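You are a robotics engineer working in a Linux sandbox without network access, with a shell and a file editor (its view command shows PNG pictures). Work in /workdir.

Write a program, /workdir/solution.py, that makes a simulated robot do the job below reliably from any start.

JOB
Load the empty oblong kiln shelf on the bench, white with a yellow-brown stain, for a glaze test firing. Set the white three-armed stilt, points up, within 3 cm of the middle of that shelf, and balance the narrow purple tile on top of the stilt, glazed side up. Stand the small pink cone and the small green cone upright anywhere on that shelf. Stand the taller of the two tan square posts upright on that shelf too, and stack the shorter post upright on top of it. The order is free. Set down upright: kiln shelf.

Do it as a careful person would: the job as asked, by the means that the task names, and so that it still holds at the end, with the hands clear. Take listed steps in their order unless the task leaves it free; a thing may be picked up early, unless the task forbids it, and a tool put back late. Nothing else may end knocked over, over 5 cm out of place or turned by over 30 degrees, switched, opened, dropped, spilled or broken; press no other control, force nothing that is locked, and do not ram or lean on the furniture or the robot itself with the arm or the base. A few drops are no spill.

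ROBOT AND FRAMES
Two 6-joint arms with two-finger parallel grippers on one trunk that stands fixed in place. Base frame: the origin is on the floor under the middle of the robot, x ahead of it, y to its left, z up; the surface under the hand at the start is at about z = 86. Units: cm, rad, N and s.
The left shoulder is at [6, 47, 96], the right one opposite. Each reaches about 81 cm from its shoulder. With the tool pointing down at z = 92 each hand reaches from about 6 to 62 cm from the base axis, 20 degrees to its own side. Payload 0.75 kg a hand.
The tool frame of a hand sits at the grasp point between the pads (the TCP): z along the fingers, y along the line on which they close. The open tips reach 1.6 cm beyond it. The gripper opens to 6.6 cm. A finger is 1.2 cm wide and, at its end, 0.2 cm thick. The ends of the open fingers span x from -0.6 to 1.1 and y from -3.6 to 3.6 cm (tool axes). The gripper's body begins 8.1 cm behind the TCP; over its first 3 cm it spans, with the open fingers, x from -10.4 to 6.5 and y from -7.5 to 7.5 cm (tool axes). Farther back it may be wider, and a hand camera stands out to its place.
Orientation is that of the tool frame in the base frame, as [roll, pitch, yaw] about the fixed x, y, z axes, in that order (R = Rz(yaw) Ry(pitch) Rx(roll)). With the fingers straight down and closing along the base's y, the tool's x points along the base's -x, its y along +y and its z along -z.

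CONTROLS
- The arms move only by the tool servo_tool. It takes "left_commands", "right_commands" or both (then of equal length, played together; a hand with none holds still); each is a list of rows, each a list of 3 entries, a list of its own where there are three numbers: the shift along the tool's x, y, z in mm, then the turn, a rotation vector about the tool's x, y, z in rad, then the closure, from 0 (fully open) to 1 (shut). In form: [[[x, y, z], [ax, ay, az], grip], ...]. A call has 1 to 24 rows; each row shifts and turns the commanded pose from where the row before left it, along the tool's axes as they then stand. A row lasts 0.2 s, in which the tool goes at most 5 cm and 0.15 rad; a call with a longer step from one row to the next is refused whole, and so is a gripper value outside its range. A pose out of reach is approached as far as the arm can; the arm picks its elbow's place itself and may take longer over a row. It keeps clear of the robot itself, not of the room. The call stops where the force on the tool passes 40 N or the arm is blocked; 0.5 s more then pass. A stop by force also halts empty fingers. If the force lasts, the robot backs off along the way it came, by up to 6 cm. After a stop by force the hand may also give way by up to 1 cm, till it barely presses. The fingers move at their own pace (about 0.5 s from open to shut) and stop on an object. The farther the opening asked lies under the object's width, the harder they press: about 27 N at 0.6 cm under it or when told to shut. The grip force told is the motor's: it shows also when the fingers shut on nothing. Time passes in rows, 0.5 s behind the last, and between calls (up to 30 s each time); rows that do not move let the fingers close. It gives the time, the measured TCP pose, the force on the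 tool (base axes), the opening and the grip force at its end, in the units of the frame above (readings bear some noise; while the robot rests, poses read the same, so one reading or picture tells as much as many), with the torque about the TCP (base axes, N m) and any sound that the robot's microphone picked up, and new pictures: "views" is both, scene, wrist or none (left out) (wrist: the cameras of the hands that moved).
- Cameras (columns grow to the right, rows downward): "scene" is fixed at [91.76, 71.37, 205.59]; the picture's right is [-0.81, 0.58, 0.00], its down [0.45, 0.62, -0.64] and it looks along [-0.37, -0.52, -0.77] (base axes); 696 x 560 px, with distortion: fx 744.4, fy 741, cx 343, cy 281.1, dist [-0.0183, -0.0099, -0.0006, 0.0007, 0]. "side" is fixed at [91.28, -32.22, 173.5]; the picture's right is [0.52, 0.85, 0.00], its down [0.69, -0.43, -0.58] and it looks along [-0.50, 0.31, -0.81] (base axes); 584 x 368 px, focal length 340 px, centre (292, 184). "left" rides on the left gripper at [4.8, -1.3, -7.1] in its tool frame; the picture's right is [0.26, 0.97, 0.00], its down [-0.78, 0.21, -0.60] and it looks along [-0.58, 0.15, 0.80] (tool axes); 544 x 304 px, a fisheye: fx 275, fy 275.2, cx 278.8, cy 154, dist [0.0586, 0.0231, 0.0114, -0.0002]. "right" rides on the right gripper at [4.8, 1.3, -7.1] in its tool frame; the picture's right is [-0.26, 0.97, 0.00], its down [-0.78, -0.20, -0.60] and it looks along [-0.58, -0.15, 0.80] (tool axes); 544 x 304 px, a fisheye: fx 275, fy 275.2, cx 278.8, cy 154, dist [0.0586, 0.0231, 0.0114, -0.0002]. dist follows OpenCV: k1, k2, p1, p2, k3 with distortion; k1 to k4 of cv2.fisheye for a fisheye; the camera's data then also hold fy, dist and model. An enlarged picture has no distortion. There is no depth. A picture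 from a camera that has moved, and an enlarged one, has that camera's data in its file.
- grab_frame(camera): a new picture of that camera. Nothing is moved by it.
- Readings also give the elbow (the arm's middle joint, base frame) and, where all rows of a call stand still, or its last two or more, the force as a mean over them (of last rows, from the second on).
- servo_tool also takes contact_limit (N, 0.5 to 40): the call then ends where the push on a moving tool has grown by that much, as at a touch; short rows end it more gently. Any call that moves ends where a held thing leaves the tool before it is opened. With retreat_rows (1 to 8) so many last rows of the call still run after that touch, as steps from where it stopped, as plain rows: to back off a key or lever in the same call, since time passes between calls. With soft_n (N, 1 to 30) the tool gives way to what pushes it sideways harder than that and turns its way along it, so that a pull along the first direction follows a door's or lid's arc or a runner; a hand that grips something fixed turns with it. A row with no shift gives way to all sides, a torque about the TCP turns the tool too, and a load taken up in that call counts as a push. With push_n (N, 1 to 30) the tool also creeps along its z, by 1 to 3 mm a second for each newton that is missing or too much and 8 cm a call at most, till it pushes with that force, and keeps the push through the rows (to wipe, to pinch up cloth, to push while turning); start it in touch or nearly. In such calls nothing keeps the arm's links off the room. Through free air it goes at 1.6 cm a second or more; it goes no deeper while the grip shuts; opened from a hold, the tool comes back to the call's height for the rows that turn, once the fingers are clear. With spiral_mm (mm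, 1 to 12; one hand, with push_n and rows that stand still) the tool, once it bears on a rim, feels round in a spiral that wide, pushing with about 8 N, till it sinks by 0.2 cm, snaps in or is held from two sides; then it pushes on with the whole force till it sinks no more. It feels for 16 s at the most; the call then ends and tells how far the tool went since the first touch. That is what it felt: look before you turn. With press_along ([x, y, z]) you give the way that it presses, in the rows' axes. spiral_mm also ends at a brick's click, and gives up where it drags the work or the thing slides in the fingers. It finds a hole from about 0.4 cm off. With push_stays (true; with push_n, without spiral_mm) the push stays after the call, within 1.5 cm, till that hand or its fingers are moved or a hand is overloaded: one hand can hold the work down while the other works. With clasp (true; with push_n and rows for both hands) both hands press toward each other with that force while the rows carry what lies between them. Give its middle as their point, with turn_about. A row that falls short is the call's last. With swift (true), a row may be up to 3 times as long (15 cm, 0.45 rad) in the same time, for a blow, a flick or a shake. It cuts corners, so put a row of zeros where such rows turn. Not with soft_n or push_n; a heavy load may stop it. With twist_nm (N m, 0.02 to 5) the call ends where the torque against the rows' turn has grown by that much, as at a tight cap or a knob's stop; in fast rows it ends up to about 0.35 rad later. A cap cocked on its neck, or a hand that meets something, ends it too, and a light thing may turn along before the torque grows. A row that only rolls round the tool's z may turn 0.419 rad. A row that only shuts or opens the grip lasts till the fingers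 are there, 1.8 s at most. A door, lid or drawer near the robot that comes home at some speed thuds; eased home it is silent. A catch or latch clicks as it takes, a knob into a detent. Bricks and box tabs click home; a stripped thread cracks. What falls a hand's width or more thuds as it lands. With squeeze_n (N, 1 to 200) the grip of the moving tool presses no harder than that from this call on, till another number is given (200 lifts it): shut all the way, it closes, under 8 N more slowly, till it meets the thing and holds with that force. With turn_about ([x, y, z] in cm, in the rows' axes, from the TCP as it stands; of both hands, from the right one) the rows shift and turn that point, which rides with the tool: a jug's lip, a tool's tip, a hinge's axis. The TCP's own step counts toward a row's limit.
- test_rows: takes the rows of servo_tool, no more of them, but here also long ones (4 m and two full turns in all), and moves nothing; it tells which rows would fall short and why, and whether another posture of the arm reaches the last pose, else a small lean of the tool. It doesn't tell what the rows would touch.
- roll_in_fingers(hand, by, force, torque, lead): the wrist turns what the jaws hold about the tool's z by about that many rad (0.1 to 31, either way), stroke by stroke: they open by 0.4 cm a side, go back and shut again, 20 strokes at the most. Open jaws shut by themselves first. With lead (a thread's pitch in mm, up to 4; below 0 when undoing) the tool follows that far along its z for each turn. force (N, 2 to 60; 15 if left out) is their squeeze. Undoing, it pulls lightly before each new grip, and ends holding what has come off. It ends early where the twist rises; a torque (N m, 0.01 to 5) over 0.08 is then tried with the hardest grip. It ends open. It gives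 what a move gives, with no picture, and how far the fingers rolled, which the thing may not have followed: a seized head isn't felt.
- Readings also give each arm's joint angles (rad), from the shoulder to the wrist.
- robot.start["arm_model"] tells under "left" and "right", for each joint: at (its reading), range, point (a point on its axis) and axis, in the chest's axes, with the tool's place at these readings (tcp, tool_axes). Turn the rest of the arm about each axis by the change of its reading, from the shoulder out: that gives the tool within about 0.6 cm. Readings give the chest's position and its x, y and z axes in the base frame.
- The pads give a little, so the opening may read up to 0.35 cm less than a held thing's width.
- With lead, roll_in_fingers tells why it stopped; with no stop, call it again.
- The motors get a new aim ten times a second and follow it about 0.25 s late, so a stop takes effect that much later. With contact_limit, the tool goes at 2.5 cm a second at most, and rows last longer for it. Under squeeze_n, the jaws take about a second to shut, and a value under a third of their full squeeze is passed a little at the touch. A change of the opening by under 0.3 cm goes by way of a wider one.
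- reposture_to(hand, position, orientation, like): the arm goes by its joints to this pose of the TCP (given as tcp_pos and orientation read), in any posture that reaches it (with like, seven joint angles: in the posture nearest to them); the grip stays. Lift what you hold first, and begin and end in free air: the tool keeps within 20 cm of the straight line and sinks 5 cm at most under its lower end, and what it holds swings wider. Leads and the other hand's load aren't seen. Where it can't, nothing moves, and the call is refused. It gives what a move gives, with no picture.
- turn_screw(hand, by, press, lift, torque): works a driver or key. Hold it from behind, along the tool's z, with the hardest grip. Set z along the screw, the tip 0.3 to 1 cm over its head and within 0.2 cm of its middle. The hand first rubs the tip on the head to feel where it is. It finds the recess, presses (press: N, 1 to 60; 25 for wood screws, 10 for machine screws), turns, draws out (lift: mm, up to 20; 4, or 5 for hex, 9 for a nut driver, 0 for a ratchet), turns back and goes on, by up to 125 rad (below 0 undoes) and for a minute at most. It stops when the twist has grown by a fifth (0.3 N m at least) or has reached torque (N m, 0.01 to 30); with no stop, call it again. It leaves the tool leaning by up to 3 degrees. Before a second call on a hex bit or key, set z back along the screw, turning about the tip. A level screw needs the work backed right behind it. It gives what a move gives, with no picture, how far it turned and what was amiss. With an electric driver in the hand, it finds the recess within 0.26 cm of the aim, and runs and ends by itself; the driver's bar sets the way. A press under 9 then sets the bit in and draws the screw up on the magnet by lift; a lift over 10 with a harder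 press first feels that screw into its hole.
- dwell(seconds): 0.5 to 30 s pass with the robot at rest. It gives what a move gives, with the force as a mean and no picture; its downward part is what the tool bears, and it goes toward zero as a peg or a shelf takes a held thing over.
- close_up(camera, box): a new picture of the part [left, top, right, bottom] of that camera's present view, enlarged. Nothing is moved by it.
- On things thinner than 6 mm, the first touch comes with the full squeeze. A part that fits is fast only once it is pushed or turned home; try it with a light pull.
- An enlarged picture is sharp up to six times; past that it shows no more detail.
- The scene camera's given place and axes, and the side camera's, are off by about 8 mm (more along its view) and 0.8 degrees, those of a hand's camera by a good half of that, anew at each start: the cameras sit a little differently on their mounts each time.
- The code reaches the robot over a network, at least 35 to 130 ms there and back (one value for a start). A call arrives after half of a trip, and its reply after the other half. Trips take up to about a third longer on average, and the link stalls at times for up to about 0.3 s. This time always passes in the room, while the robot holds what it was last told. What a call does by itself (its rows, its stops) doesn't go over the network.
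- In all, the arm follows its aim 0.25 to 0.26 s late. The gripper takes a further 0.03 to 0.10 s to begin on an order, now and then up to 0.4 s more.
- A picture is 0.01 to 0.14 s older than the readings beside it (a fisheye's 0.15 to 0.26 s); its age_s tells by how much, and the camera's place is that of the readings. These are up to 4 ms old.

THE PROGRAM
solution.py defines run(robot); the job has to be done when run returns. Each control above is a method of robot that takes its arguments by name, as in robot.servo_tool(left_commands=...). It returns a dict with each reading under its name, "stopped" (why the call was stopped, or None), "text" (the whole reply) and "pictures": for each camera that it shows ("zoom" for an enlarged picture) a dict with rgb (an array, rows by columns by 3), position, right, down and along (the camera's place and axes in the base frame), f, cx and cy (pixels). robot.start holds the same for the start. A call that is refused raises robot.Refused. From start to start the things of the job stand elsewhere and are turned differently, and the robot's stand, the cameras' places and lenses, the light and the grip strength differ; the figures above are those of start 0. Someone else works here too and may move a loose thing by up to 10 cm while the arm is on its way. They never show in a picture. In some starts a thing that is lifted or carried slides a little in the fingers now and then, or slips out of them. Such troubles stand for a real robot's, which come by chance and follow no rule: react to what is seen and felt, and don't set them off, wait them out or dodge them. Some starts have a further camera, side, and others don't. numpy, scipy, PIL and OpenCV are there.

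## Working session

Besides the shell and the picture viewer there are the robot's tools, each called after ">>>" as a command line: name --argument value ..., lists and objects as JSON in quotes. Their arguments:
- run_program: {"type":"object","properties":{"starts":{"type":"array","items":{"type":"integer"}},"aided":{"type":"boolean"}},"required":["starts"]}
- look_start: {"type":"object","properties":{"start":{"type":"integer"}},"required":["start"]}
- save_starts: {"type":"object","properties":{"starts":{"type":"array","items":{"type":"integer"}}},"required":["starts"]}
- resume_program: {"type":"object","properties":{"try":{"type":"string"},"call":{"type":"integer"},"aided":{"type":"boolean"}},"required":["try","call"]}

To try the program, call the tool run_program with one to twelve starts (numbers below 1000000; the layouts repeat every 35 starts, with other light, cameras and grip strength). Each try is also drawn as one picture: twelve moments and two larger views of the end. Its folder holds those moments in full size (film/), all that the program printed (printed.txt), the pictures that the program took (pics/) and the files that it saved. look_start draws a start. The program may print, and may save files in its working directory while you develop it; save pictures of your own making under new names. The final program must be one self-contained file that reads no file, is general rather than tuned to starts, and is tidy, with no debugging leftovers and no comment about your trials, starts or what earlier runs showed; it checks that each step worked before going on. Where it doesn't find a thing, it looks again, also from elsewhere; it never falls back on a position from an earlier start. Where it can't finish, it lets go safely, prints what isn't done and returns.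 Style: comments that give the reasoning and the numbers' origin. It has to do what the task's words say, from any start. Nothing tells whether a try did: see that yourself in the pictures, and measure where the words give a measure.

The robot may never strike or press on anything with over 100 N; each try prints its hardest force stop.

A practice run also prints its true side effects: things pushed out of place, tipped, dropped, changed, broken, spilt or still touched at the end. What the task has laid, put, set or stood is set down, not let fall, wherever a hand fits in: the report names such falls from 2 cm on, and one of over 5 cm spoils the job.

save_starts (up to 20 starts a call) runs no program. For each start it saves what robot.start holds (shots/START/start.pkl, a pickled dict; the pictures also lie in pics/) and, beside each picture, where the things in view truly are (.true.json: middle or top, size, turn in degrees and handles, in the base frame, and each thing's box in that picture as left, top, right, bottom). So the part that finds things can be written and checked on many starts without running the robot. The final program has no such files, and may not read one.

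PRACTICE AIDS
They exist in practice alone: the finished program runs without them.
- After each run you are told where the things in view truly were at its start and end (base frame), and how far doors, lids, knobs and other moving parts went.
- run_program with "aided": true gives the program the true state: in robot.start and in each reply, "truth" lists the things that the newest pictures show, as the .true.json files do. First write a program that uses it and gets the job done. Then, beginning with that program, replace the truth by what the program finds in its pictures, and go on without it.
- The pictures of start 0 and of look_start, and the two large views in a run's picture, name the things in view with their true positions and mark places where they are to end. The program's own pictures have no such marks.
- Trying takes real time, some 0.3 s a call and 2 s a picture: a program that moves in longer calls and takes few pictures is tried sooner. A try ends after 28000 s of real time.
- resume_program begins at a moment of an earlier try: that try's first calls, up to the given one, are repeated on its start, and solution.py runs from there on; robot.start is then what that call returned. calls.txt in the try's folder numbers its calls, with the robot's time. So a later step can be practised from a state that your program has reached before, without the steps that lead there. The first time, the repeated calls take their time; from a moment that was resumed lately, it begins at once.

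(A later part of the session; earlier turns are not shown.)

```bash
cd /workdir && ls dev && wc -l dev/p*.py solution.py && cat dev/build.sh
```

```text
allj.pkl
an1.py
an10.py
an11.py
an12.py
an13.py
an14.py
an15.py
an16.py
an17.py
an18.py
an19.py
an2.py
an20.py
an21.py
an22.py
an23.py
an24.py
an25.py
an26.py
an27.py
an28.py
an29.py
an3.py
an30.py
an31.py
an32.py
an33.py
an4.py
an5.py
an6.py
an7.py
an8.py
an9.py
build.sh
cal19.pkl
cal20.pkl
cal32.pkl
cal5.pkl
clutter.pkl
dbg.py
devu.py
ed.py
exp1.py
exp2.py
exp3.py
fr1.py
fr2.py
fr3.py
fr4.py
kin.py
lib.py
loc11.pkl
loc20.pkl
loc21.pkl
loc29.pkl
loc31.pkl
loc7.pkl
mkset.py
mont.py
o1.txt
o2.txt
p0_base.py
p1_view.py
p2_shapes.py
p3_shelf.py
p4_map.py
p5_find.py
p6_chain.py
p7_arm.py
p8_world.py
p9_plan.py
pA_job.py
set11.pkl
set19.pkl
set20.pkl
set21.pkl
set29.pkl
set31.pkl
set32.pkl
set5.pkl
set7.pkl
show.py
slides.py
tab.py
top.py
truthcam.py
v.png
vis0.py
    83 dev/p0_base.py
   110 dev/p1_view.py
   219 dev/p2_shapes.py
    75 dev/p3_shelf.py
   166 dev/p4_map.py
   149 dev/p5_find.py
    69 dev/p6_chain.py
   234 dev/p7_arm.py
   254 dev/p8_world.py
   448 dev/p9_plan.py
   346 dev/pA_job.py
  2261 solution.py
  4414 total
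#!/bin/sh
cd /workdir; cat $(LC_ALL=C ls dev/p[0-9A-Z]_*.py) > dev/lib.py; cat dev/lib.py "$@" > solution.py
```

```bash
cd /workdir && cat dev/pA_job.py
```

```text
# ---------------------------------------------------------------------------
# The job
# ---------------------------------------------------------------------------

TRAVEL_SPEED, CARRY_SPEED = 22.0, 11.0      # cm/s
# Between the fingers a thing can slide along the tool's x and z and swing about its y, little else.
IN_THE_HAND = [0.8, 0.15, 0.8, 0.03, 0.25, 0.03]
SLIDES = list(itertools.product((-0.9, 0, 0.9), (0, 1, 2), (-0.35, 0, 0.35)))      # x, z and swing to try
MASSES = {"tile": 0.06, "tall post": 0.3, "short post": 0.13}       # kg, as fired clay of that size weighs
# Vantage points high over the strip of loose things: reach, bearing inward, heading beside it, lean.
VANTAGES = [(38, 0.75, 0, 0.2), (45, 0.95, -0.9, 0.5), (58, 0.6, 0.2, 0.6), (44, 0.3, 0.8, 0.3),
            (52, 1.05, 0, 0.3), (33, 0.2, 0, 0), (33, 1.15, -0.6, 0)]


def vantage(arm, reach, bearing, heading, lean, height=106):
    """The posture with the tool that far out from the shoulder; angles count toward the other arm."""
    inward = -np.sign(arm.chain.shoulder[1])
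    place = arm.chain.shoulder[:2] + reach * np.array([np.cos(bearing), inward * np.sin(bearing)])
    return arm.chain.backward(pose(tool_turn(inward * (bearing + heading), lean), [*place, height]))


def parked(arm):
    """High and to the side, short of the bench's edge, where the arm hides nothing."""
    return vantage(arm, 27, -1.0, 0, 0, 116)


class Job:
    def __init__(self, robot):
        self.world = World(robot)
        self.arms = [Arm(robot, "left"), Arm(robot, "right")]
        self.held = None        # the plan for the thing in the hand
        self.attempt = None     # the arm at work, and the posture that it is making for
        self.given_up = set()   # things that even the hands' cameras did not find

    def travel(self, arm, goal):
        legs = free_path(self.world, arm, goal)
        if legs is None:
            raise Trouble(f"the {arm.name} arm has no free way")
        for leg in legs:
            arm.follow(leg, TRAVEL_SPEED)

    def park(self, arm):
        """Up and in first, then round."""
        goal = parked(arm)
        if not arm.in_step:
            arm.get_in_step()
        if np.abs(arm.q - goal).max() > 0.15:
            drawn_in = np.r_[arm.q[0], goal[1:]]
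            if self.world.clutter is None:
                arm.follow(between(arm.q, drawn_in), TRAVEL_SPEED)
            else:
                self.travel(arm, drawn_in)
            arm.follow(between(arm.q, goal), TRAVEL_SPEED)

    def calibrate(self, arm):
        """Looks from high up till three postures have told the arm's errors."""
        arm.open_to(OPEN)
        for place in VANTAGES:
            self.travel(arm, vantage(arm, *place))
            self.world.look(arm)
            if len(arm.sightings) >= 3:
                return
        raise Trouble(f"the {arm.name} hand's camera can't tell where it is")

    def hunt(self, name):
        """Looks for a missing thing with the hands' cameras: where it was, behind the posts as the scene
        camera sees them, then all over the bench and the shelf."""
        world, eye = self.world, self.world.scene_frame[:3, 3]
        points = [world.things[name][:3, 3]] * 2 if name in world.things else []
        for post in filter(world.knows, ("tall post", "short post")):
            top = apply(world.things[post], 0.7 * SHAPES[post].height * UP)
            points.append(top + (top - eye) * (top[2] - BENCH_Z) / (eye[2] - top[2]))
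        points += [np.array([35, y, BENCH_Z]) for y in (44, 22, 0, -22, -44)]
        points += [apply(world.shelf, [x, 0, SHELF_HEIGHT]) for x in (-15, 15)]
        eyes = []
        for point in points:
            point = np.r_[point[:2], world.ground(point)]
            arm, goal = viewpoint(world, self.arms, point, eyes[-1:])
            if arm is None:
                continue
            self.park(self.arms[arm is self.arms[0]])
            self.attempt = (arm, goal)
            arm.open_to(OPEN)
            self.travel(arm, goal)
            view = world.look(arm)
            eyes.append(view.frame[:3, 3])
            if world.search(view, name, world.places(name, point, 20), [UPRIGHT] + FALLEN[name]):
                return
        self.given_up.add(name)

    def watch(self, arm):
        """A look from the hand, which corrects the things in and near it. Any that has been moved is trouble.

        Gives the names of the things that it confirmed.
        """
        world = self.world
        view, carried, seen = world.look(arm, self.held), [], []
        if self.held is not None:
            self.check_hold()
            self.refit_held(view)
            carried = [(SHAPES[self.held.name], self.in_hand())]
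        for name, before in sorted(world.things.items(), key=lambda item: -item[1][2, 3]):
            if world.knows(name) and not world.loaded(name) and np.linalg.norm((before - arm.tool())[:2, 3]) < 14:
                seen += [name] * world.refresh(view, name, carried=carried)
                if not world.knows(name) or np.linalg.norm((world.things[name] - before)[:3, 3]) > 1.2:
                    raise Trouble(f"the {name} is not where it was")
        return seen

    def open_for(self, arm, name, frame, grasp):
        """As wide as the neighbours allow, so that a hand that strays doesn't brush the thing."""
        def cost(spare):
            tools = (frame @ grasp.tool)[None]
            return access_cost(self.world, arm, name, frame, tools, opening(grasp.width, spare))[0] + 1 / spare
        arm.open_to(opening(grasp.width, min((ROOM_TO_LEAVE, ROOM_TO_PICK, 1.2), key=cost)))

    def pick(self, plan):
        world, arm, name, grasp = self.world, plan.arm, plan.name, plan.grasp

        def short_of(distance):
            tool = world.things[name] @ grasp.tool
            way = (withdrawn(name, world.things[name], tool) - tool)[:3, 3]
            return shifted(tool, way * min(distance / np.linalg.norm(way), 1))

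        self.attempt = (arm, arm.posture(short_of(0)))
        planned = world.things[name]
        self.open_for(arm, name, planned, grasp)
        self.travel(arm, arm.posture(short_of(np.inf)))
        seen = self.watch(arm)
        self.check_grasp(plan, planned)
        arm.move(short_of(np.inf))
        arm.move(short_of(1.8), within=0.25)
        seen += self.watch(arm)
        self.check_grasp(plan, planned)
        if name not in seen:
            raise Trouble(f"the {name} does not show from here")
        arm.move(short_of(0), 3.0, 0.15, 4)
        tool = arm.tool()
        arm.open_to(0)
        # The pads give by up to 0.35 cm.
        if not -0.5 < arm.gap - grasp.width < 0.3:
            raise Trouble(f"the fingers did not close on the {name}")
        self.held = plan._replace(grasp=Grasp(inverse(world.things.pop(name)) @ tool, grasp.width))
        arm.load = MASSES.get(name, 0.0)
        arm.move(shifted(tool, LIFT * UP), 4.0)

    def check_grasp(self, plan, planned):
        """A grasp was chosen for one pose of the thing, and may not suit a much corrected one."""
        if displacement(plan.name, self.world.things[plan.name], planned) > 1.5:
            raise Trouble(f"the {plan.name} lies otherwise than it seemed")

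    def in_hand(self):
        """Where the held thing is."""
        return self.held.arm.tool() @ inverse(self.held.grasp.tool)

    def refit_held(self, view):
        """Sees how the thing now sits in the fingers."""
        _, arm, name, grasp, _ = self.held
        axes = arm.tool() @ pose(np.eye(3), PINCH)

        def fit(x, z, swing):
            start = axes @ pose(rot([0, swing, 0]), [x, 0, z]) @ inverse(axes) @ self.in_hand()
            return fit_thing(view, name, start, (), IN_THE_HAND, axes)

        best = fit(0, 0, 0)
        if best.quality < 0.8 and best.share > 0.3:
            best = better(best, [fit(*slide) for slide in SLIDES], 0.12)
        # Where the fingers hide most of it, a fit can drift; then only a clear gain counts.
        unmoved = fit_thing(view, name, self.in_hand(), reaches=())
        if best.quality > max(STILL_THERE, unmoved.quality + (0.02 if best.share > 0.3 else 0.35)):
            self.held = self.held._replace(grasp=Grasp(inverse(best.frame) @ arm.tool(), grasp.width))

    def check_hold(self):
        """Fingers that have closed farther than the thing allows have lost it."""
        arm, name = self.held.arm, self.held.name
        if arm.gap < self.held.grasp.width - 0.6:
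            self.world.things[name], self.held, arm.load = self.world.at_rest(name, self.in_hand()), None, 0.0
            self.world.lost.add(name)
            raise Trouble(f"the {name} has slipped out")

    def reroute(self, anywhere):
        """Plans anew for the thing as it sits in the fingers; failing all else, to a spare place.

        Tells whether there is a way.
        """
        world, (_, arm, name, grasp, _), start = self.world, self.held, self.in_hand()

        def move(goals):
            return best_put(world, arm, name, start, (grasp.tool[None], np.array([grasp.width]), np.zeros(1)), goals)

        plan = None if anywhere else plan_thing(world, self.arms, name, start, move)
        if plan is None or np.isinf(plan.cost):
            plan = move(spare_goals(world, name, start))
        if np.isfinite(plan.cost):
            self.held = plan
        return np.isfinite(plan.cost)

    def carry(self):
        """To over the goal. At the top of a climb, a look tells whether the thing still hangs as high."""
        for stop in (True, False):
            _, arm, name, grasp, goal = self.held
            path, _ = carry_path(self.world, arm, name, grasp, self.in_hand(), goal)
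            if path is None:
                raise Trouble(f"the way for the {name} is barred")
            heights = (arm.tool(path) @ inverse(grasp.tool))[:, 2, 3]
            top = (heights > heights.max() - 0.1).argmax()
            stop = stop and heights[top] > heights[0] + 5
            arm.follow(path[:top + 1] if stop else path, CARRY_SPEED, 2)
            self.watch(arm)
            if not stop:
                break

    def put(self, anywhere=False):
        world, arm, name = self.world, self.held.arm, self.held.name
        self.watch(arm)
        if not self.reroute(anywhere):
            self.set_down()
            return
        goal = self.held.goal
        # A goal on another thing follows that thing as the pictures correct it.
        support = SUPPORT[name] if on_support(name, goal) else None
        seat = goal if support is None else inverse(world.things[support]) @ goal

        def place():
            return seat if support is None else world.things[support] @ seat

        def over(height):
            tool = shifted(place(), height * UP) @ self.held.grasp.tool
            ground = gap_between(hand_shape(round(arm.gap, 1)), tool[None], grounds(world))[0]
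            if arm.posture(tool)[2] < 0.63 or ground < -0.5:
                raise Trouble(f"the {name} has shifted too far in the fingers")
            return tool

        self.attempt = (arm, arm.posture(over(0)))
        self.carry()
        arm.move(over(hover_height(name, goal)), within=0.3)
        if support is not None:
            arm.move(over(1.6), 3.0, 0.2)
            self.watch(arm)
            arm.move(over(1.6), 3.0, 0.2)
        arm.move(over(0.5), 3.0, 0.2)
        arm.move(over(-0.06), 1.5, 0.15, 2)
        self.check_hold()
        self.release(place())
        self.watch(arm)

    def set_down(self):
        """Lowers a thing that has nowhere to go till it stands on what is under it, and lets go."""
        arm, name, frame = self.held.arm, self.held.name, self.in_hand()
        lower = np.array([shifted(frame, -depth * UP) for depth in np.arange(0, 30, 0.1)])
        frame = lower[(gap_between(SHAPES[name], lower, self.world.solids() + grounds(self.world)) < 0).argmax()]
        arm.move(frame @ self.held.grasp.tool, 3.0, 0.2)
        self.release(frame)

    def release(self, frame):
        _, arm, name, grasp, _ = self.held
        self.open_for(arm, name, frame, grasp)
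        self.held, arm.load = None, 0.0
        self.world.note(name, self.world.at_rest(name, frame))
        arm.move(withdrawn(name, frame, arm.tool()), 5.0, 1.0)

    def next_plan(self):
        world = self.world
        for name in THINGS:
            if not world.knows(name) or world.done(name) or world.loaded(name):
                continue
            # What belongs on another thing waits for that, unless it is in that thing's way.
            support = SUPPORT.get(name)
            if support is None or world.done(support) or world.knows(support) and world.loaded(support):
                plan = plan_thing(world, self.arms, name, world.things[name],
                                  functools.partial(plan_move, world, self.arms, name))
                if np.isfinite(plan.cost):
                    return plan
        return None

    def step(self):
        """Does the next thing that is to be done; False if there is none."""
        world, self.attempt = self.world, None
        if self.held is not None:
            self.put()
            return True
        for arm in self.arms:
            self.park(arm)
        if world.wood_map is None:
            world.map_bench()
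        for arm in self.arms:
            if len(arm.sightings) < 3:
                self.calibrate(arm)
                self.park(arm)
        world.survey()
        # What is missing is found first, as a hand might run into it.
        self.given_up = {name for name in self.given_up if not world.knows(name)}
        for name in THINGS:
            if not world.knows(name) and name not in self.given_up:
                self.hunt(name)
                return True
        plan = self.next_plan()
        if plan is not None:
            self.pick(plan)
        return plan is not None

    def recover(self):
        """After trouble: lifts a thing that is still held clear, else opens a low hand and raises it."""
        if self.attempt is not None:
            self.attempt[0].mishaps.append(self.attempt[1])
            self.attempt = None
        if self.held is not None:
            arm = self.held.arm
            arm.send(arm.rest_rows(3))
            self.check_hold()
            if not arm.in_step:
                arm.move(shifted(arm.tool(), LIFT * UP), 4.0, 1.0)
                arm.get_in_step()
            return
        for arm in self.arms:
            if arm.grip == 1:
                arm.open_to(arm.gap + 1.6)
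            rise = min(102 - apply(arm.tool(), PINCH)[2], 7)
            if rise > 0:
                way = UP - arm.tool()[:3, 2]
                arm.move(shifted(arm.tool(), rise * way / way[2]), 5.0, 1.0)


def run(robot):
    job = Job(robot)

    def tried(action):
        """The action's result, or None after trouble, from which the arms are then freed."""
        try:
            return action()
        except (Trouble, robot.Refused) as trouble:
            print(f"Looking again, as {trouble}.")
        for _ in range(3):
            with contextlib.suppress(Trouble, robot.Refused):
                return job.recover()

    # The job takes twelve steps; the rest are for troubles.
    for _ in range(45):
        if tried(job.step) is False:
            break
    for action in (lambda: job.put(anywhere=True), job.set_down):
        if job.held is not None:
            tried(action)
    for arm in job.arms:
        tried(functools.partial(job.park, arm))
    left = [name for name in THINGS if not job.world.done(name)]
    print("Not done: " + ", ".join(left) + "." if left else "The shelf is loaded.")
```

```bash
cd /workdir && cat dev/p0_base.py dev/p1_view.py dev/p2_shapes.py
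```

```text
import contextlib
import copy
import functools
import itertools
from collections import namedtuple

import cv2
import numpy as np
from scipy.spatial import ConvexHull
from scipy.spatial.transform import Rotation

BENCH_Z = 86.0
UP = np.array([0.0, 0.0, 1.0])
DEG = np.pi / 180


# ---------------------------------------------------------------------------
# Poses are 4 x 4 matrices, lengths are in cm
# ---------------------------------------------------------------------------

def rot(vector):
    return cv2.Rodrigues(np.asarray(vector, float))[0]


def rotvec(matrix):
    return Rotation.from_matrix(matrix[:3, :3]).as_rotvec()


def pose(turn, place):
    result = np.eye(4)
    result[:3, :3], result[:3, 3] = turn, place
    return result


def flat_pose(x, y, z, yaw):
    return pose(rot([0, 0, yaw]), [x, y, z])


def inverse(frame):
    return pose(frame[:3, :3].T, -frame[:3, :3].T @ frame[:3, 3])


def apply(frame, points):
    return np.asarray(points, float) @ frame[:3, :3].T + frame[:3, 3]


def shifted(frame, shift):
    return pose(frame[:3, :3], frame[:3, 3] + shift)


def nudged(frame, step):
    """The frame shifted by step[:3] and turned about its own origin by step[3:], in base axes."""
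    return pose(rot(step[3:6]) @ frame[:3, :3], frame[:3, 3] + step[:3])


def difference(frame, origin):
    """The step for which nudged(origin, step) is the frame."""
    return np.r_[frame[:3, 3] - origin[:3, 3], rotvec(frame[:3, :3] @ origin[:3, :3].T)]


def yaw_of(frame):
    return np.arctan2(frame[1, 0], frame[0, 0])


def wrap(angle, period=2 * np.pi):
    return (angle + period / 2) % period - period / 2


def robust_fit(residuals, start, spread, scale, rounds=6):
    """Gauss-Newton with Cauchy weights and a prior of that spread round zero.

    Gives the parameters and their covariance; `scale` is the residuals' noise.
    """
    x, spread = np.array(start, float), np.asarray(spread, float)
    for _ in range(rounds):
        r = residuals(x)
        slopes = np.array([(residuals(x + 1e-4 * e) - r) / 1e-4 for e in np.eye(len(x))]).T
        weight = 1 / (1 + (r / (1.5 * scale)) ** 2) / scale ** 2
        normal = slopes.T @ (slopes * weight[:, None]) + np.diag(spread ** -2)
        x -= np.linalg.solve(normal, slopes.T @ (weight * r) + x / spread ** 2)
    return x, np.linalg.inv(normal)


# ---------------------------------------------------------------------------
# Pictures
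# ---------------------------------------------------------------------------

def sample(image, pixels):
    """Interpolated values at an (a, b, 2) array of pixels; zero outside the image."""
    pixels = np.clip(pixels, -10, 1e4).astype(np.float32)
    return cv2.remap(image, pixels[..., 0], pixels[..., 1], cv2.INTER_LINEAR)


def blur(image, sigma):
    return cv2.GaussianBlur(image, (0, 0), sigma)


def grow(mask, pixels):
    size = 2 * abs(int(pixels)) + 1
    work = cv2.dilate if pixels > 0 else cv2.erode
    return work(mask.astype(np.uint8), np.ones((size, size), np.uint8)) > 0


class View:
    """A picture with its lens and with the pose that we believe its camera had."""

    def __init__(self, picture):
        self.rgb = picture["rgb"].astype(np.float32)
        axes = np.array([picture["right"], picture["down"], picture["along"]], float).T
        self.frame = pose(Rotation.from_matrix(axes).as_matrix(), picture["position"])
        self.focal = np.array([picture["f"], picture.get("fy", picture["f"])], float)
        # The given centre counts from the first pixel's corner, arrays from its middle.
        self.centre = np.array([picture["cx"], picture["cy"]], float) - 0.5
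        self.lens, self.dist = picture.get("model"), picture.get("dist")
        self.size = np.array(self.rgb.shape[1::-1])
        self.smooth = blur(self.rgb, 0.8)
        self.usable = np.ones(self.rgb.shape[:2], bool)
        self.wood = None

    def project(self, points, frame=None):
        frame = self.frame if frame is None else frame
        local = (np.asarray(points, float) - frame[:3, 3]) @ frame[:3, :3]
        xy = local[..., :2] / np.maximum(local[..., 2:], 1e-2)
        if self.lens is not None:
            k = self.dist
            if self.lens == "fisheye":
                r = np.linalg.norm(xy, axis=-1, keepdims=True) + 1e-9
                t = np.arctan(r)
                xy = xy / r * t * (1 + k[0] * t ** 2 + k[1] * t ** 4 + k[2] * t ** 6 + k[3] * t ** 8)
            else:
                # Far outside the picture the polynomial would fold back into it.
                r2 = np.minimum((xy ** 2).sum(-1, keepdims=True), 1.5)
                x, y = xy[..., :1], xy[..., 1:]
                xy = xy * (1 + k[0] * r2 + k[1] * r2 ** 2 + k[4] * r2 ** 3) + np.concatenate(
                    [2 * k[2] * x * y + k[3] * (r2 + 2 * x * x),
                     k[2] * (r2 + 2 * y * y) + 2 * k[3] * x * y], -1)
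        return xy * self.focal + self.centre

    def rays(self, pixels):
        """Base-frame directions through pixels of a picture without distortion."""
        xy = (np.asarray(pixels, float) - self.centre) / self.focal
        return np.concatenate([xy, np.ones_like(xy[..., :1])], -1) @ self.frame[:3, :3].T

    def at_height(self, pixels, z):
        rays = self.rays(pixels)
        return self.frame[:3, 3] + rays * (z - self.frame[2, 3]) / np.minimum(rays[..., 2:], -1e-3)

    def shows(self, pixels, mask=None):
        """Which pixels lie in the picture and in the mask (by default, its usable part)."""
        x, y = pixels[..., 0] + 0.5, pixels[..., 1] + 0.5
        inside = (x >= 0) & (y >= 0) & (x < self.size[0]) & (y < self.size[1])
        mask = self.usable if mask is None else mask
        return inside & mask[(y * inside).astype(int), (x * inside).astype(int)]

    def pixels_per_cm(self, point):
        return self.focal[0] / max((point - self.frame[:3, 3]) @ self.frame[:3, 2], 1.0)


def stitch(whole, tiles):
    """One large picture from close-ups of a fixed camera.

    Each close-up has an exposure of its own, so its broad shading is taken from the whole picture.
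    """
    focal = np.mean([tile.focal[0] for tile in tiles])
    low = np.min([-tile.centre / tile.focal for tile in tiles], 0)
    high = np.max([(tile.size - 1 - tile.centre) / tile.focal for tile in tiles], 0)
    size = np.ceil((high - low) * focal).astype(int)
    total, weights = np.zeros((size[1], size[0], 3), np.float32), np.zeros(size[::-1], np.float32)
    for tile in tiles:
        grid = np.stack(np.meshgrid(np.arange(tile.size[0]), np.arange(tile.size[1])), -1)
        pixels = whole.project(whole.frame[:3, 3] + tile.rays(grid))
        coarse, seen = sample(whole.rgb, pixels), grow(whole.shows(pixels), -4)
        matched = np.empty_like(tile.rgb)
        levels = np.linspace(1, 99, 25)
        for c in range(3):
            have = np.r_[0, np.percentile(blur(tile.rgb[..., c], 1.5)[seen], levels), 256]
            want = np.r_[0, np.percentile(coarse[..., c][seen], levels), 256]
            curve = np.polyfit(have[:-1], want[:-1], 2)
            matched[..., c] = np.polyval(curve, np.minimum(tile.rgb[..., c], have[-2] + 30))
        zoom = focal / tile.focal
        warp = np.c_[np.diag(zoom), -low * focal - tile.centre * zoom]
        # Weights that fade toward a tile's border hide the seams.
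        weight = (np.minimum(grid, tile.size - 1 - grid).min(-1).clip(0, 20)).astype(np.float32)
        total += cv2.warpAffine(matched * weight[..., None], warp, tuple(size))
        weights += cv2.warpAffine(weight, warp, tuple(size))
    axes = whole.frame[:3, :3].T
    view = View(dict(rgb=(total / np.maximum(weights, 1e-3)[..., None]).clip(0, 255),
                     right=axes[0], down=axes[1], along=axes[2], position=whole.frame[:3, 3],
                     f=focal, cx=0.5 - low[0] * focal, cy=0.5 - low[1] * focal))
    view.usable = weights > 0.5
    return view


# ---------------------------------------------------------------------------
# The things' shapes, measured in close-ups. Origin: middle of the foot, z up.
# ---------------------------------------------------------------------------

def box(x0, x1, y0, y1, z0, z1):
    return np.array(list(itertools.product((x0, x1), (y0, y1), (z0, z1))), float)


def ring(radius, z, corners=8, x=0.0):
    angles = np.arange(corners) * 2 * np.pi / corners
    return np.c_[x + radius * np.cos(angles), radius * np.sin(angles), np.full(corners, z)]


class Shape:
    """Convex parts, and points along their edges and along marks on their faces.

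    `core` lists points at which the thing shows its colour, and `symmetry` tells how often it looks
    the same in one turn.
    """

    def __init__(self, parts, marks=(), core=(), spacing=0.25, symmetry=1, outline=True):
        self.parts = [np.array(part, float) for part in parts]
        self.core, self.symmetry = np.array(core, float), symmetry
        self.corners = np.vstack(self.parts)
        self.height = self.corners[:, 2].max()
        self.middle = np.array([0, 0, self.height / 2])
        self.radius = np.linalg.norm(self.corners - self.middle, axis=1).max()
        self.planes, edges = [], []
        for index, part in enumerate(self.parts):
            hull = ConvexHull(part)
            self.planes.append(np.unique(hull.equations.round(4), axis=0).astype(np.float32))
            for face, others in enumerate(hull.neighbors if outline else []):
                for k, other in enumerate(others):
                    normals = hull.equations[[face, other], :3]
                    if other > face and normals[0] @ normals[1] < 0.9999:
                        edges.append((*part[np.delete(hull.simplices[face], k)], *normals, index))
        for loop, normal in marks:
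            edges += [(a, b, normal, normal, 0) for a, b in zip(loop, np.roll(loop, -1, 0))]
        rows = []
        for a, b, first, second, index in edges:
            length = np.linalg.norm(b - a)
            count = int(round(length / spacing))
            rows += [np.r_[a + (b - a) * (i + 0.5) / count, (b - a) / length, first, second, index]
                     for i in range(count)]
        rows = np.array(rows)
        self.points, self.tangents, self.first, self.second = np.split(rows[:, :12], 4, 1)
        self.owner = rows[:, 12].astype(int)
        # Fewer points do for collision tests.
        points = np.vstack([self.corners, self.points])
        self.skin = points[np.unique(np.round(points / (3 * spacing)), axis=0, return_index=True)[1]]
        # A blunt edge shows only where it is part of the outline.
        creases = (self.first * self.second).sum(1)
        self.blunt = (creases > 0.65) & (creases < 0.99995)

    def hides(self, eye, points, owner=None):
        """Which points a part other than their own covers, all in the shape's frame."""
        hidden = np.zeros(len(points), bool)
        for index, planes in enumerate(self.planes):
            near = points @ planes[:, :3].T + planes[:, 3] - 0.01
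            slope = (eye - points) @ planes[:, :3].T
            cut = -near / np.where(np.abs(slope) < 1e-9, 1e-9, slope)
            enter = np.where(slope < 0, cut, 0).max(1).clip(0)
            leave = np.where(slope >= 0, cut, 1).min(1).clip(None, 1)
            hidden |= (enter < leave) & (True if owner is None else owner != index)
        return hidden

    def visible(self, eye):
        first = ((eye - self.points) * self.first).sum(1) > 0
        second = ((eye - self.points) * self.second).sum(1) > 0
        seen = np.where(self.blunt, first ^ second, first | second)
        if len(self.parts) > 1:
            seen[seen] = ~self.hides(eye, self.points[seen], self.owner[seen])
        return seen

    def distance(self, points):
        """How far points lie outside (beside corners, a little too low); below zero inside."""
        columns = np.ones((4, points.size // 3), np.float32)
        columns[:3] = points.reshape(-1, 3).T
        return np.min([(planes @ columns).max(0) for planes in self.planes], 0).reshape(points.shape[:-1])


def post_shape(width, height, bore):
    # The flanks bulge: the corners stand in by 5.5 % of the half width.
    half, corner = width / 2, width / 2 * 0.945
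    section = [(corner * x, corner * y) for x in (-1, 1) for y in (-1, 1)]
    section += [(half, 0), (-half, 0), (0, half), (0, -half)]
    return Shape([[(x, y, z) for x, y in section for z in (0, height)]],
                 [(ring(bore, height, 16), UP), (ring(bore, 0, 16), -UP)],
                 np.vstack([ring(1.4, share * height, 4) for share in (0.2, 0.6, 1)]), 0.35, 4)


def three_times(points):
    return [np.array(points) @ rot([0, 0, k * 120 * DEG]).T for k in range(3)]


# The stilt's origin is its hub. Each arm carries a point 2.8 cm out.
ARM_TOP = 1.05
STILT_PARTS = (three_times(box(0, 3.36, -0.58, 0.58, 0, ARM_TOP))
               + three_times(np.vstack([ring(0.37, ARM_TOP, x=2.8), ring(0.08, 2.3, x=2.8)])))
# A cone is a three-sided spike on a plate.
CONE_SHAPE = Shape([box(-1.68, 1.68, -1.28, 1.28, 0, 0.65),
                    [(0.61, 0, 0.65), (-0.75, 0.8, 0.65), (-0.75, -0.8, 0.65),
                     (0.7, 0, 6.15), (0.41, 0.18, 6.15), (0.41, -0.18, 6.15)]],
                   core=np.vstack([box(-1.15, 1.15, -0.8, 0.8, 0.65, 0.65)[::2],
                                   [(-0.2, 0, 1.5), (-0.05, 0, 2.5), (0.1, 0, 3.5)]]))
SHAPES = {
    "stilt": Shape(STILT_PARTS, core=np.vstack(three_times([(x, 0, ARM_TOP) for x in (0.5, 1.1, 1.7)])),
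                   symmetry=3),
    "tile": Shape([box(-7.58, 7.58, -0.92, 0.92, 0, 0.94)],
                  core=[(x, 0, 0.94) for x in np.linspace(-7, 7, 9)], spacing=0.3, symmetry=2),
    "pink cone": CONE_SHAPE,
    "green cone": CONE_SHAPE,
    "tall post": post_shape(4.22, 10.15, 1.01),
    "short post": post_shape(3.84, 5.03, 0.91),
}
# The order of work: the far middle first, and the stack last, so that no arm has to pass it.
THINGS = list(SHAPES)


def lying(shape, down):
    """The pose in which the shape lies over the origin with that direction of its own pointing down."""
    frame = pose(Rotation.align_vectors(-UP, down)[0].as_matrix(), np.zeros(3))
    return shifted(frame, -np.r_[apply(frame, shape.core).mean(0)[:2], apply(frame, shape.corners)[:, 2].min()])


# How a thing can lie once it has fallen over. A cone then rests on its tip and an edge of its plate.
UPRIGHT = np.eye(4)
FALLEN_CONE = [lying(CONE_SHAPE, down) for down in ((1, 0, 0.18), (-1, 0, 0.38), (0, 1, 0.2), (0, -1, 0.2))]
FALLEN = {"stilt": [], "tile": [], "pink cone": FALLEN_CONE, "green cone": FALLEN_CONE,
          **{name: [lying(SHAPES[name], (1, 0, 0))] for name in ("tall post", "short post")}}

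# The shelf is 50 x 25 x 2.2. Its white coat ends short of the tan rim, and that border is the
# sharpest line on it.
SHELF_HALF, SHELF_HEIGHT = np.array([25.0, 12.5]), 2.2
COAT_HALF = np.array([24.17, 12.08])
SHELF_Z = BENCH_Z + SHELF_HEIGHT
SHAPES["shelf"] = Shape(
    [box(-SHELF_HALF[0], SHELF_HALF[0], -SHELF_HALF[1], SHELF_HALF[1], 0, SHELF_HEIGHT)],
    [(np.array([[*(COAT_HALF * signs), SHELF_HEIGHT] for signs in ((1, 1), (-1, 1), (-1, -1), (1, -1))]), UP)],
    spacing=0.6, symmetry=2, outline=False)


def silhouette(view, shape, frame, mask=None):
    """The pixels that the shape covers in that pose, drawn into the mask if one is given."""
    mask = np.zeros(view.usable.shape, np.uint8) if mask is None else mask
    for part in shape.parts:
        points = apply(frame, part)
        depth = (points - view.frame[:3, 3]) @ view.frame[:3, 2]
        if (depth < 1).all():
            continue
        # Corners behind the camera give way to the points where their edges leave its view.
        front, back = points[depth >= 1], points[depth < 1]
        share = (depth[depth >= 1, None] - 1) / (depth[depth >= 1, None] - depth[None, depth < 1])
        cuts = front[:, None] + share[..., None] * (back[None] - front[:, None])
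        pixels = view.project(np.vstack([front, cuts.reshape(-1, 3)])).clip(-3e4, 3e4)
        cv2.fillConvexPoly(mask, cv2.convexHull((pixels * 8).astype(np.int32)), 1, shift=3)
    return mask


def hidden_by(solids, eye, points):
    """Which points one of the solids, each a shape and its pose, hides from the eye."""
    hidden = np.zeros(len(points), bool)
    for shape, frame in solids:
        hidden |= shape.hides(apply(inverse(frame), eye), apply(inverse(frame), points))
    return hidden


def edge_matches(view, shape, frame, reach, others=(), whiteness=False):
    """Looks across the shape's visible edges, `reach` pixels each way, for the sharpest step.

    Gives the edge points (shape's frame), their normals and matches in the picture, and the steps'
    heights. With `whiteness`, only a fall from white on the way outward counts.
    """
    eye = view.frame[:3, 3]
    seen = shape.visible(apply(inverse(frame), eye))
    local, tangents = shape.points[seen], shape.tangents[seen]
    points = apply(frame, local)
    pixels = view.project(points)
    along = view.project(points + 0.05 * tangents @ frame[:3, :3].T) - pixels
    along /= np.linalg.norm(along, axis=1, keepdims=True) + 1e-9
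    normals = along[:, ::-1] * [-1, 1]
    keep = ((points - eye) @ view.frame[:3, 2] > 2) & ~hidden_by(others, eye, points)
    for side in (-1, 0, 1):
        keep &= view.shows(pixels + side * (reach + 2) * normals)
    local, pixels, along, normals = local[keep], pixels[keep], along[keep], normals[keep]
    if not len(local):
        return local, normals, pixels, np.zeros(0)
    steps = np.arange(-int(reach) - 2, int(reach) + 3)
    line = pixels[:, None] + steps[None, :, None] * normals[:, None]
    profile = sum(sample(view.rgb, line + t * along[:, None]) for t in (-1.5, 0, 1.5)) / 3
    if whiteness:
        # The rim has about half the coat's blue; what is darker still must not count again.
        blue = (profile[..., 2] / (profile[..., 2].max(1, keepdims=True) + 10)).clip(0.5)
        strength = (blue[:, :-2] - blue[:, 2:]).clip(0)
    else:
        # A change of hue marks an outline more surely than one of brightness, as shadows have too.
        change = np.log((profile[:, 2:] + 25) / (profile[:, :-2] + 25))
        mean = change.mean(-1, keepdims=True)
        strength = np.sqrt(mean[..., 0] ** 2 + 3 * ((change - mean) ** 2).sum(-1))
    nearness = np.exp(-0.5 * (steps[2:-2] / (0.8 * reach)) ** 2)
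    peaks = (strength[:, 1:-1] >= strength[:, 2:]) & (strength[:, 1:-1] >= strength[:, :-2])
    best = (np.sqrt(strength[:, 1:-1]) * peaks * nearness).argmax(1) + 1
    rows = np.arange(len(best))
    before, peak, after = (strength[rows, best + k] for k in (-1, 0, 1))
    offset = steps[best + 1] + (0.5 * (after - before) / (2 * peak - before - after + 1e-6)).clip(-0.5, 0.5)
    return local, normals, pixels + offset[:, None] * normals, peak * peaks[rows, best - 1]


def edge_misses(view, matches, frame, camera=None):
    """How far, in pixels, the edges in that pose lie from their matches."""
    local, normals, matched, _ = matches
    return ((view.project(apply(frame, local), camera) - matched) * normals).sum(1)


def strong(matches, least=0.05):
    keep = matches[3] > least
    return tuple(part[keep] for part in matches)
```

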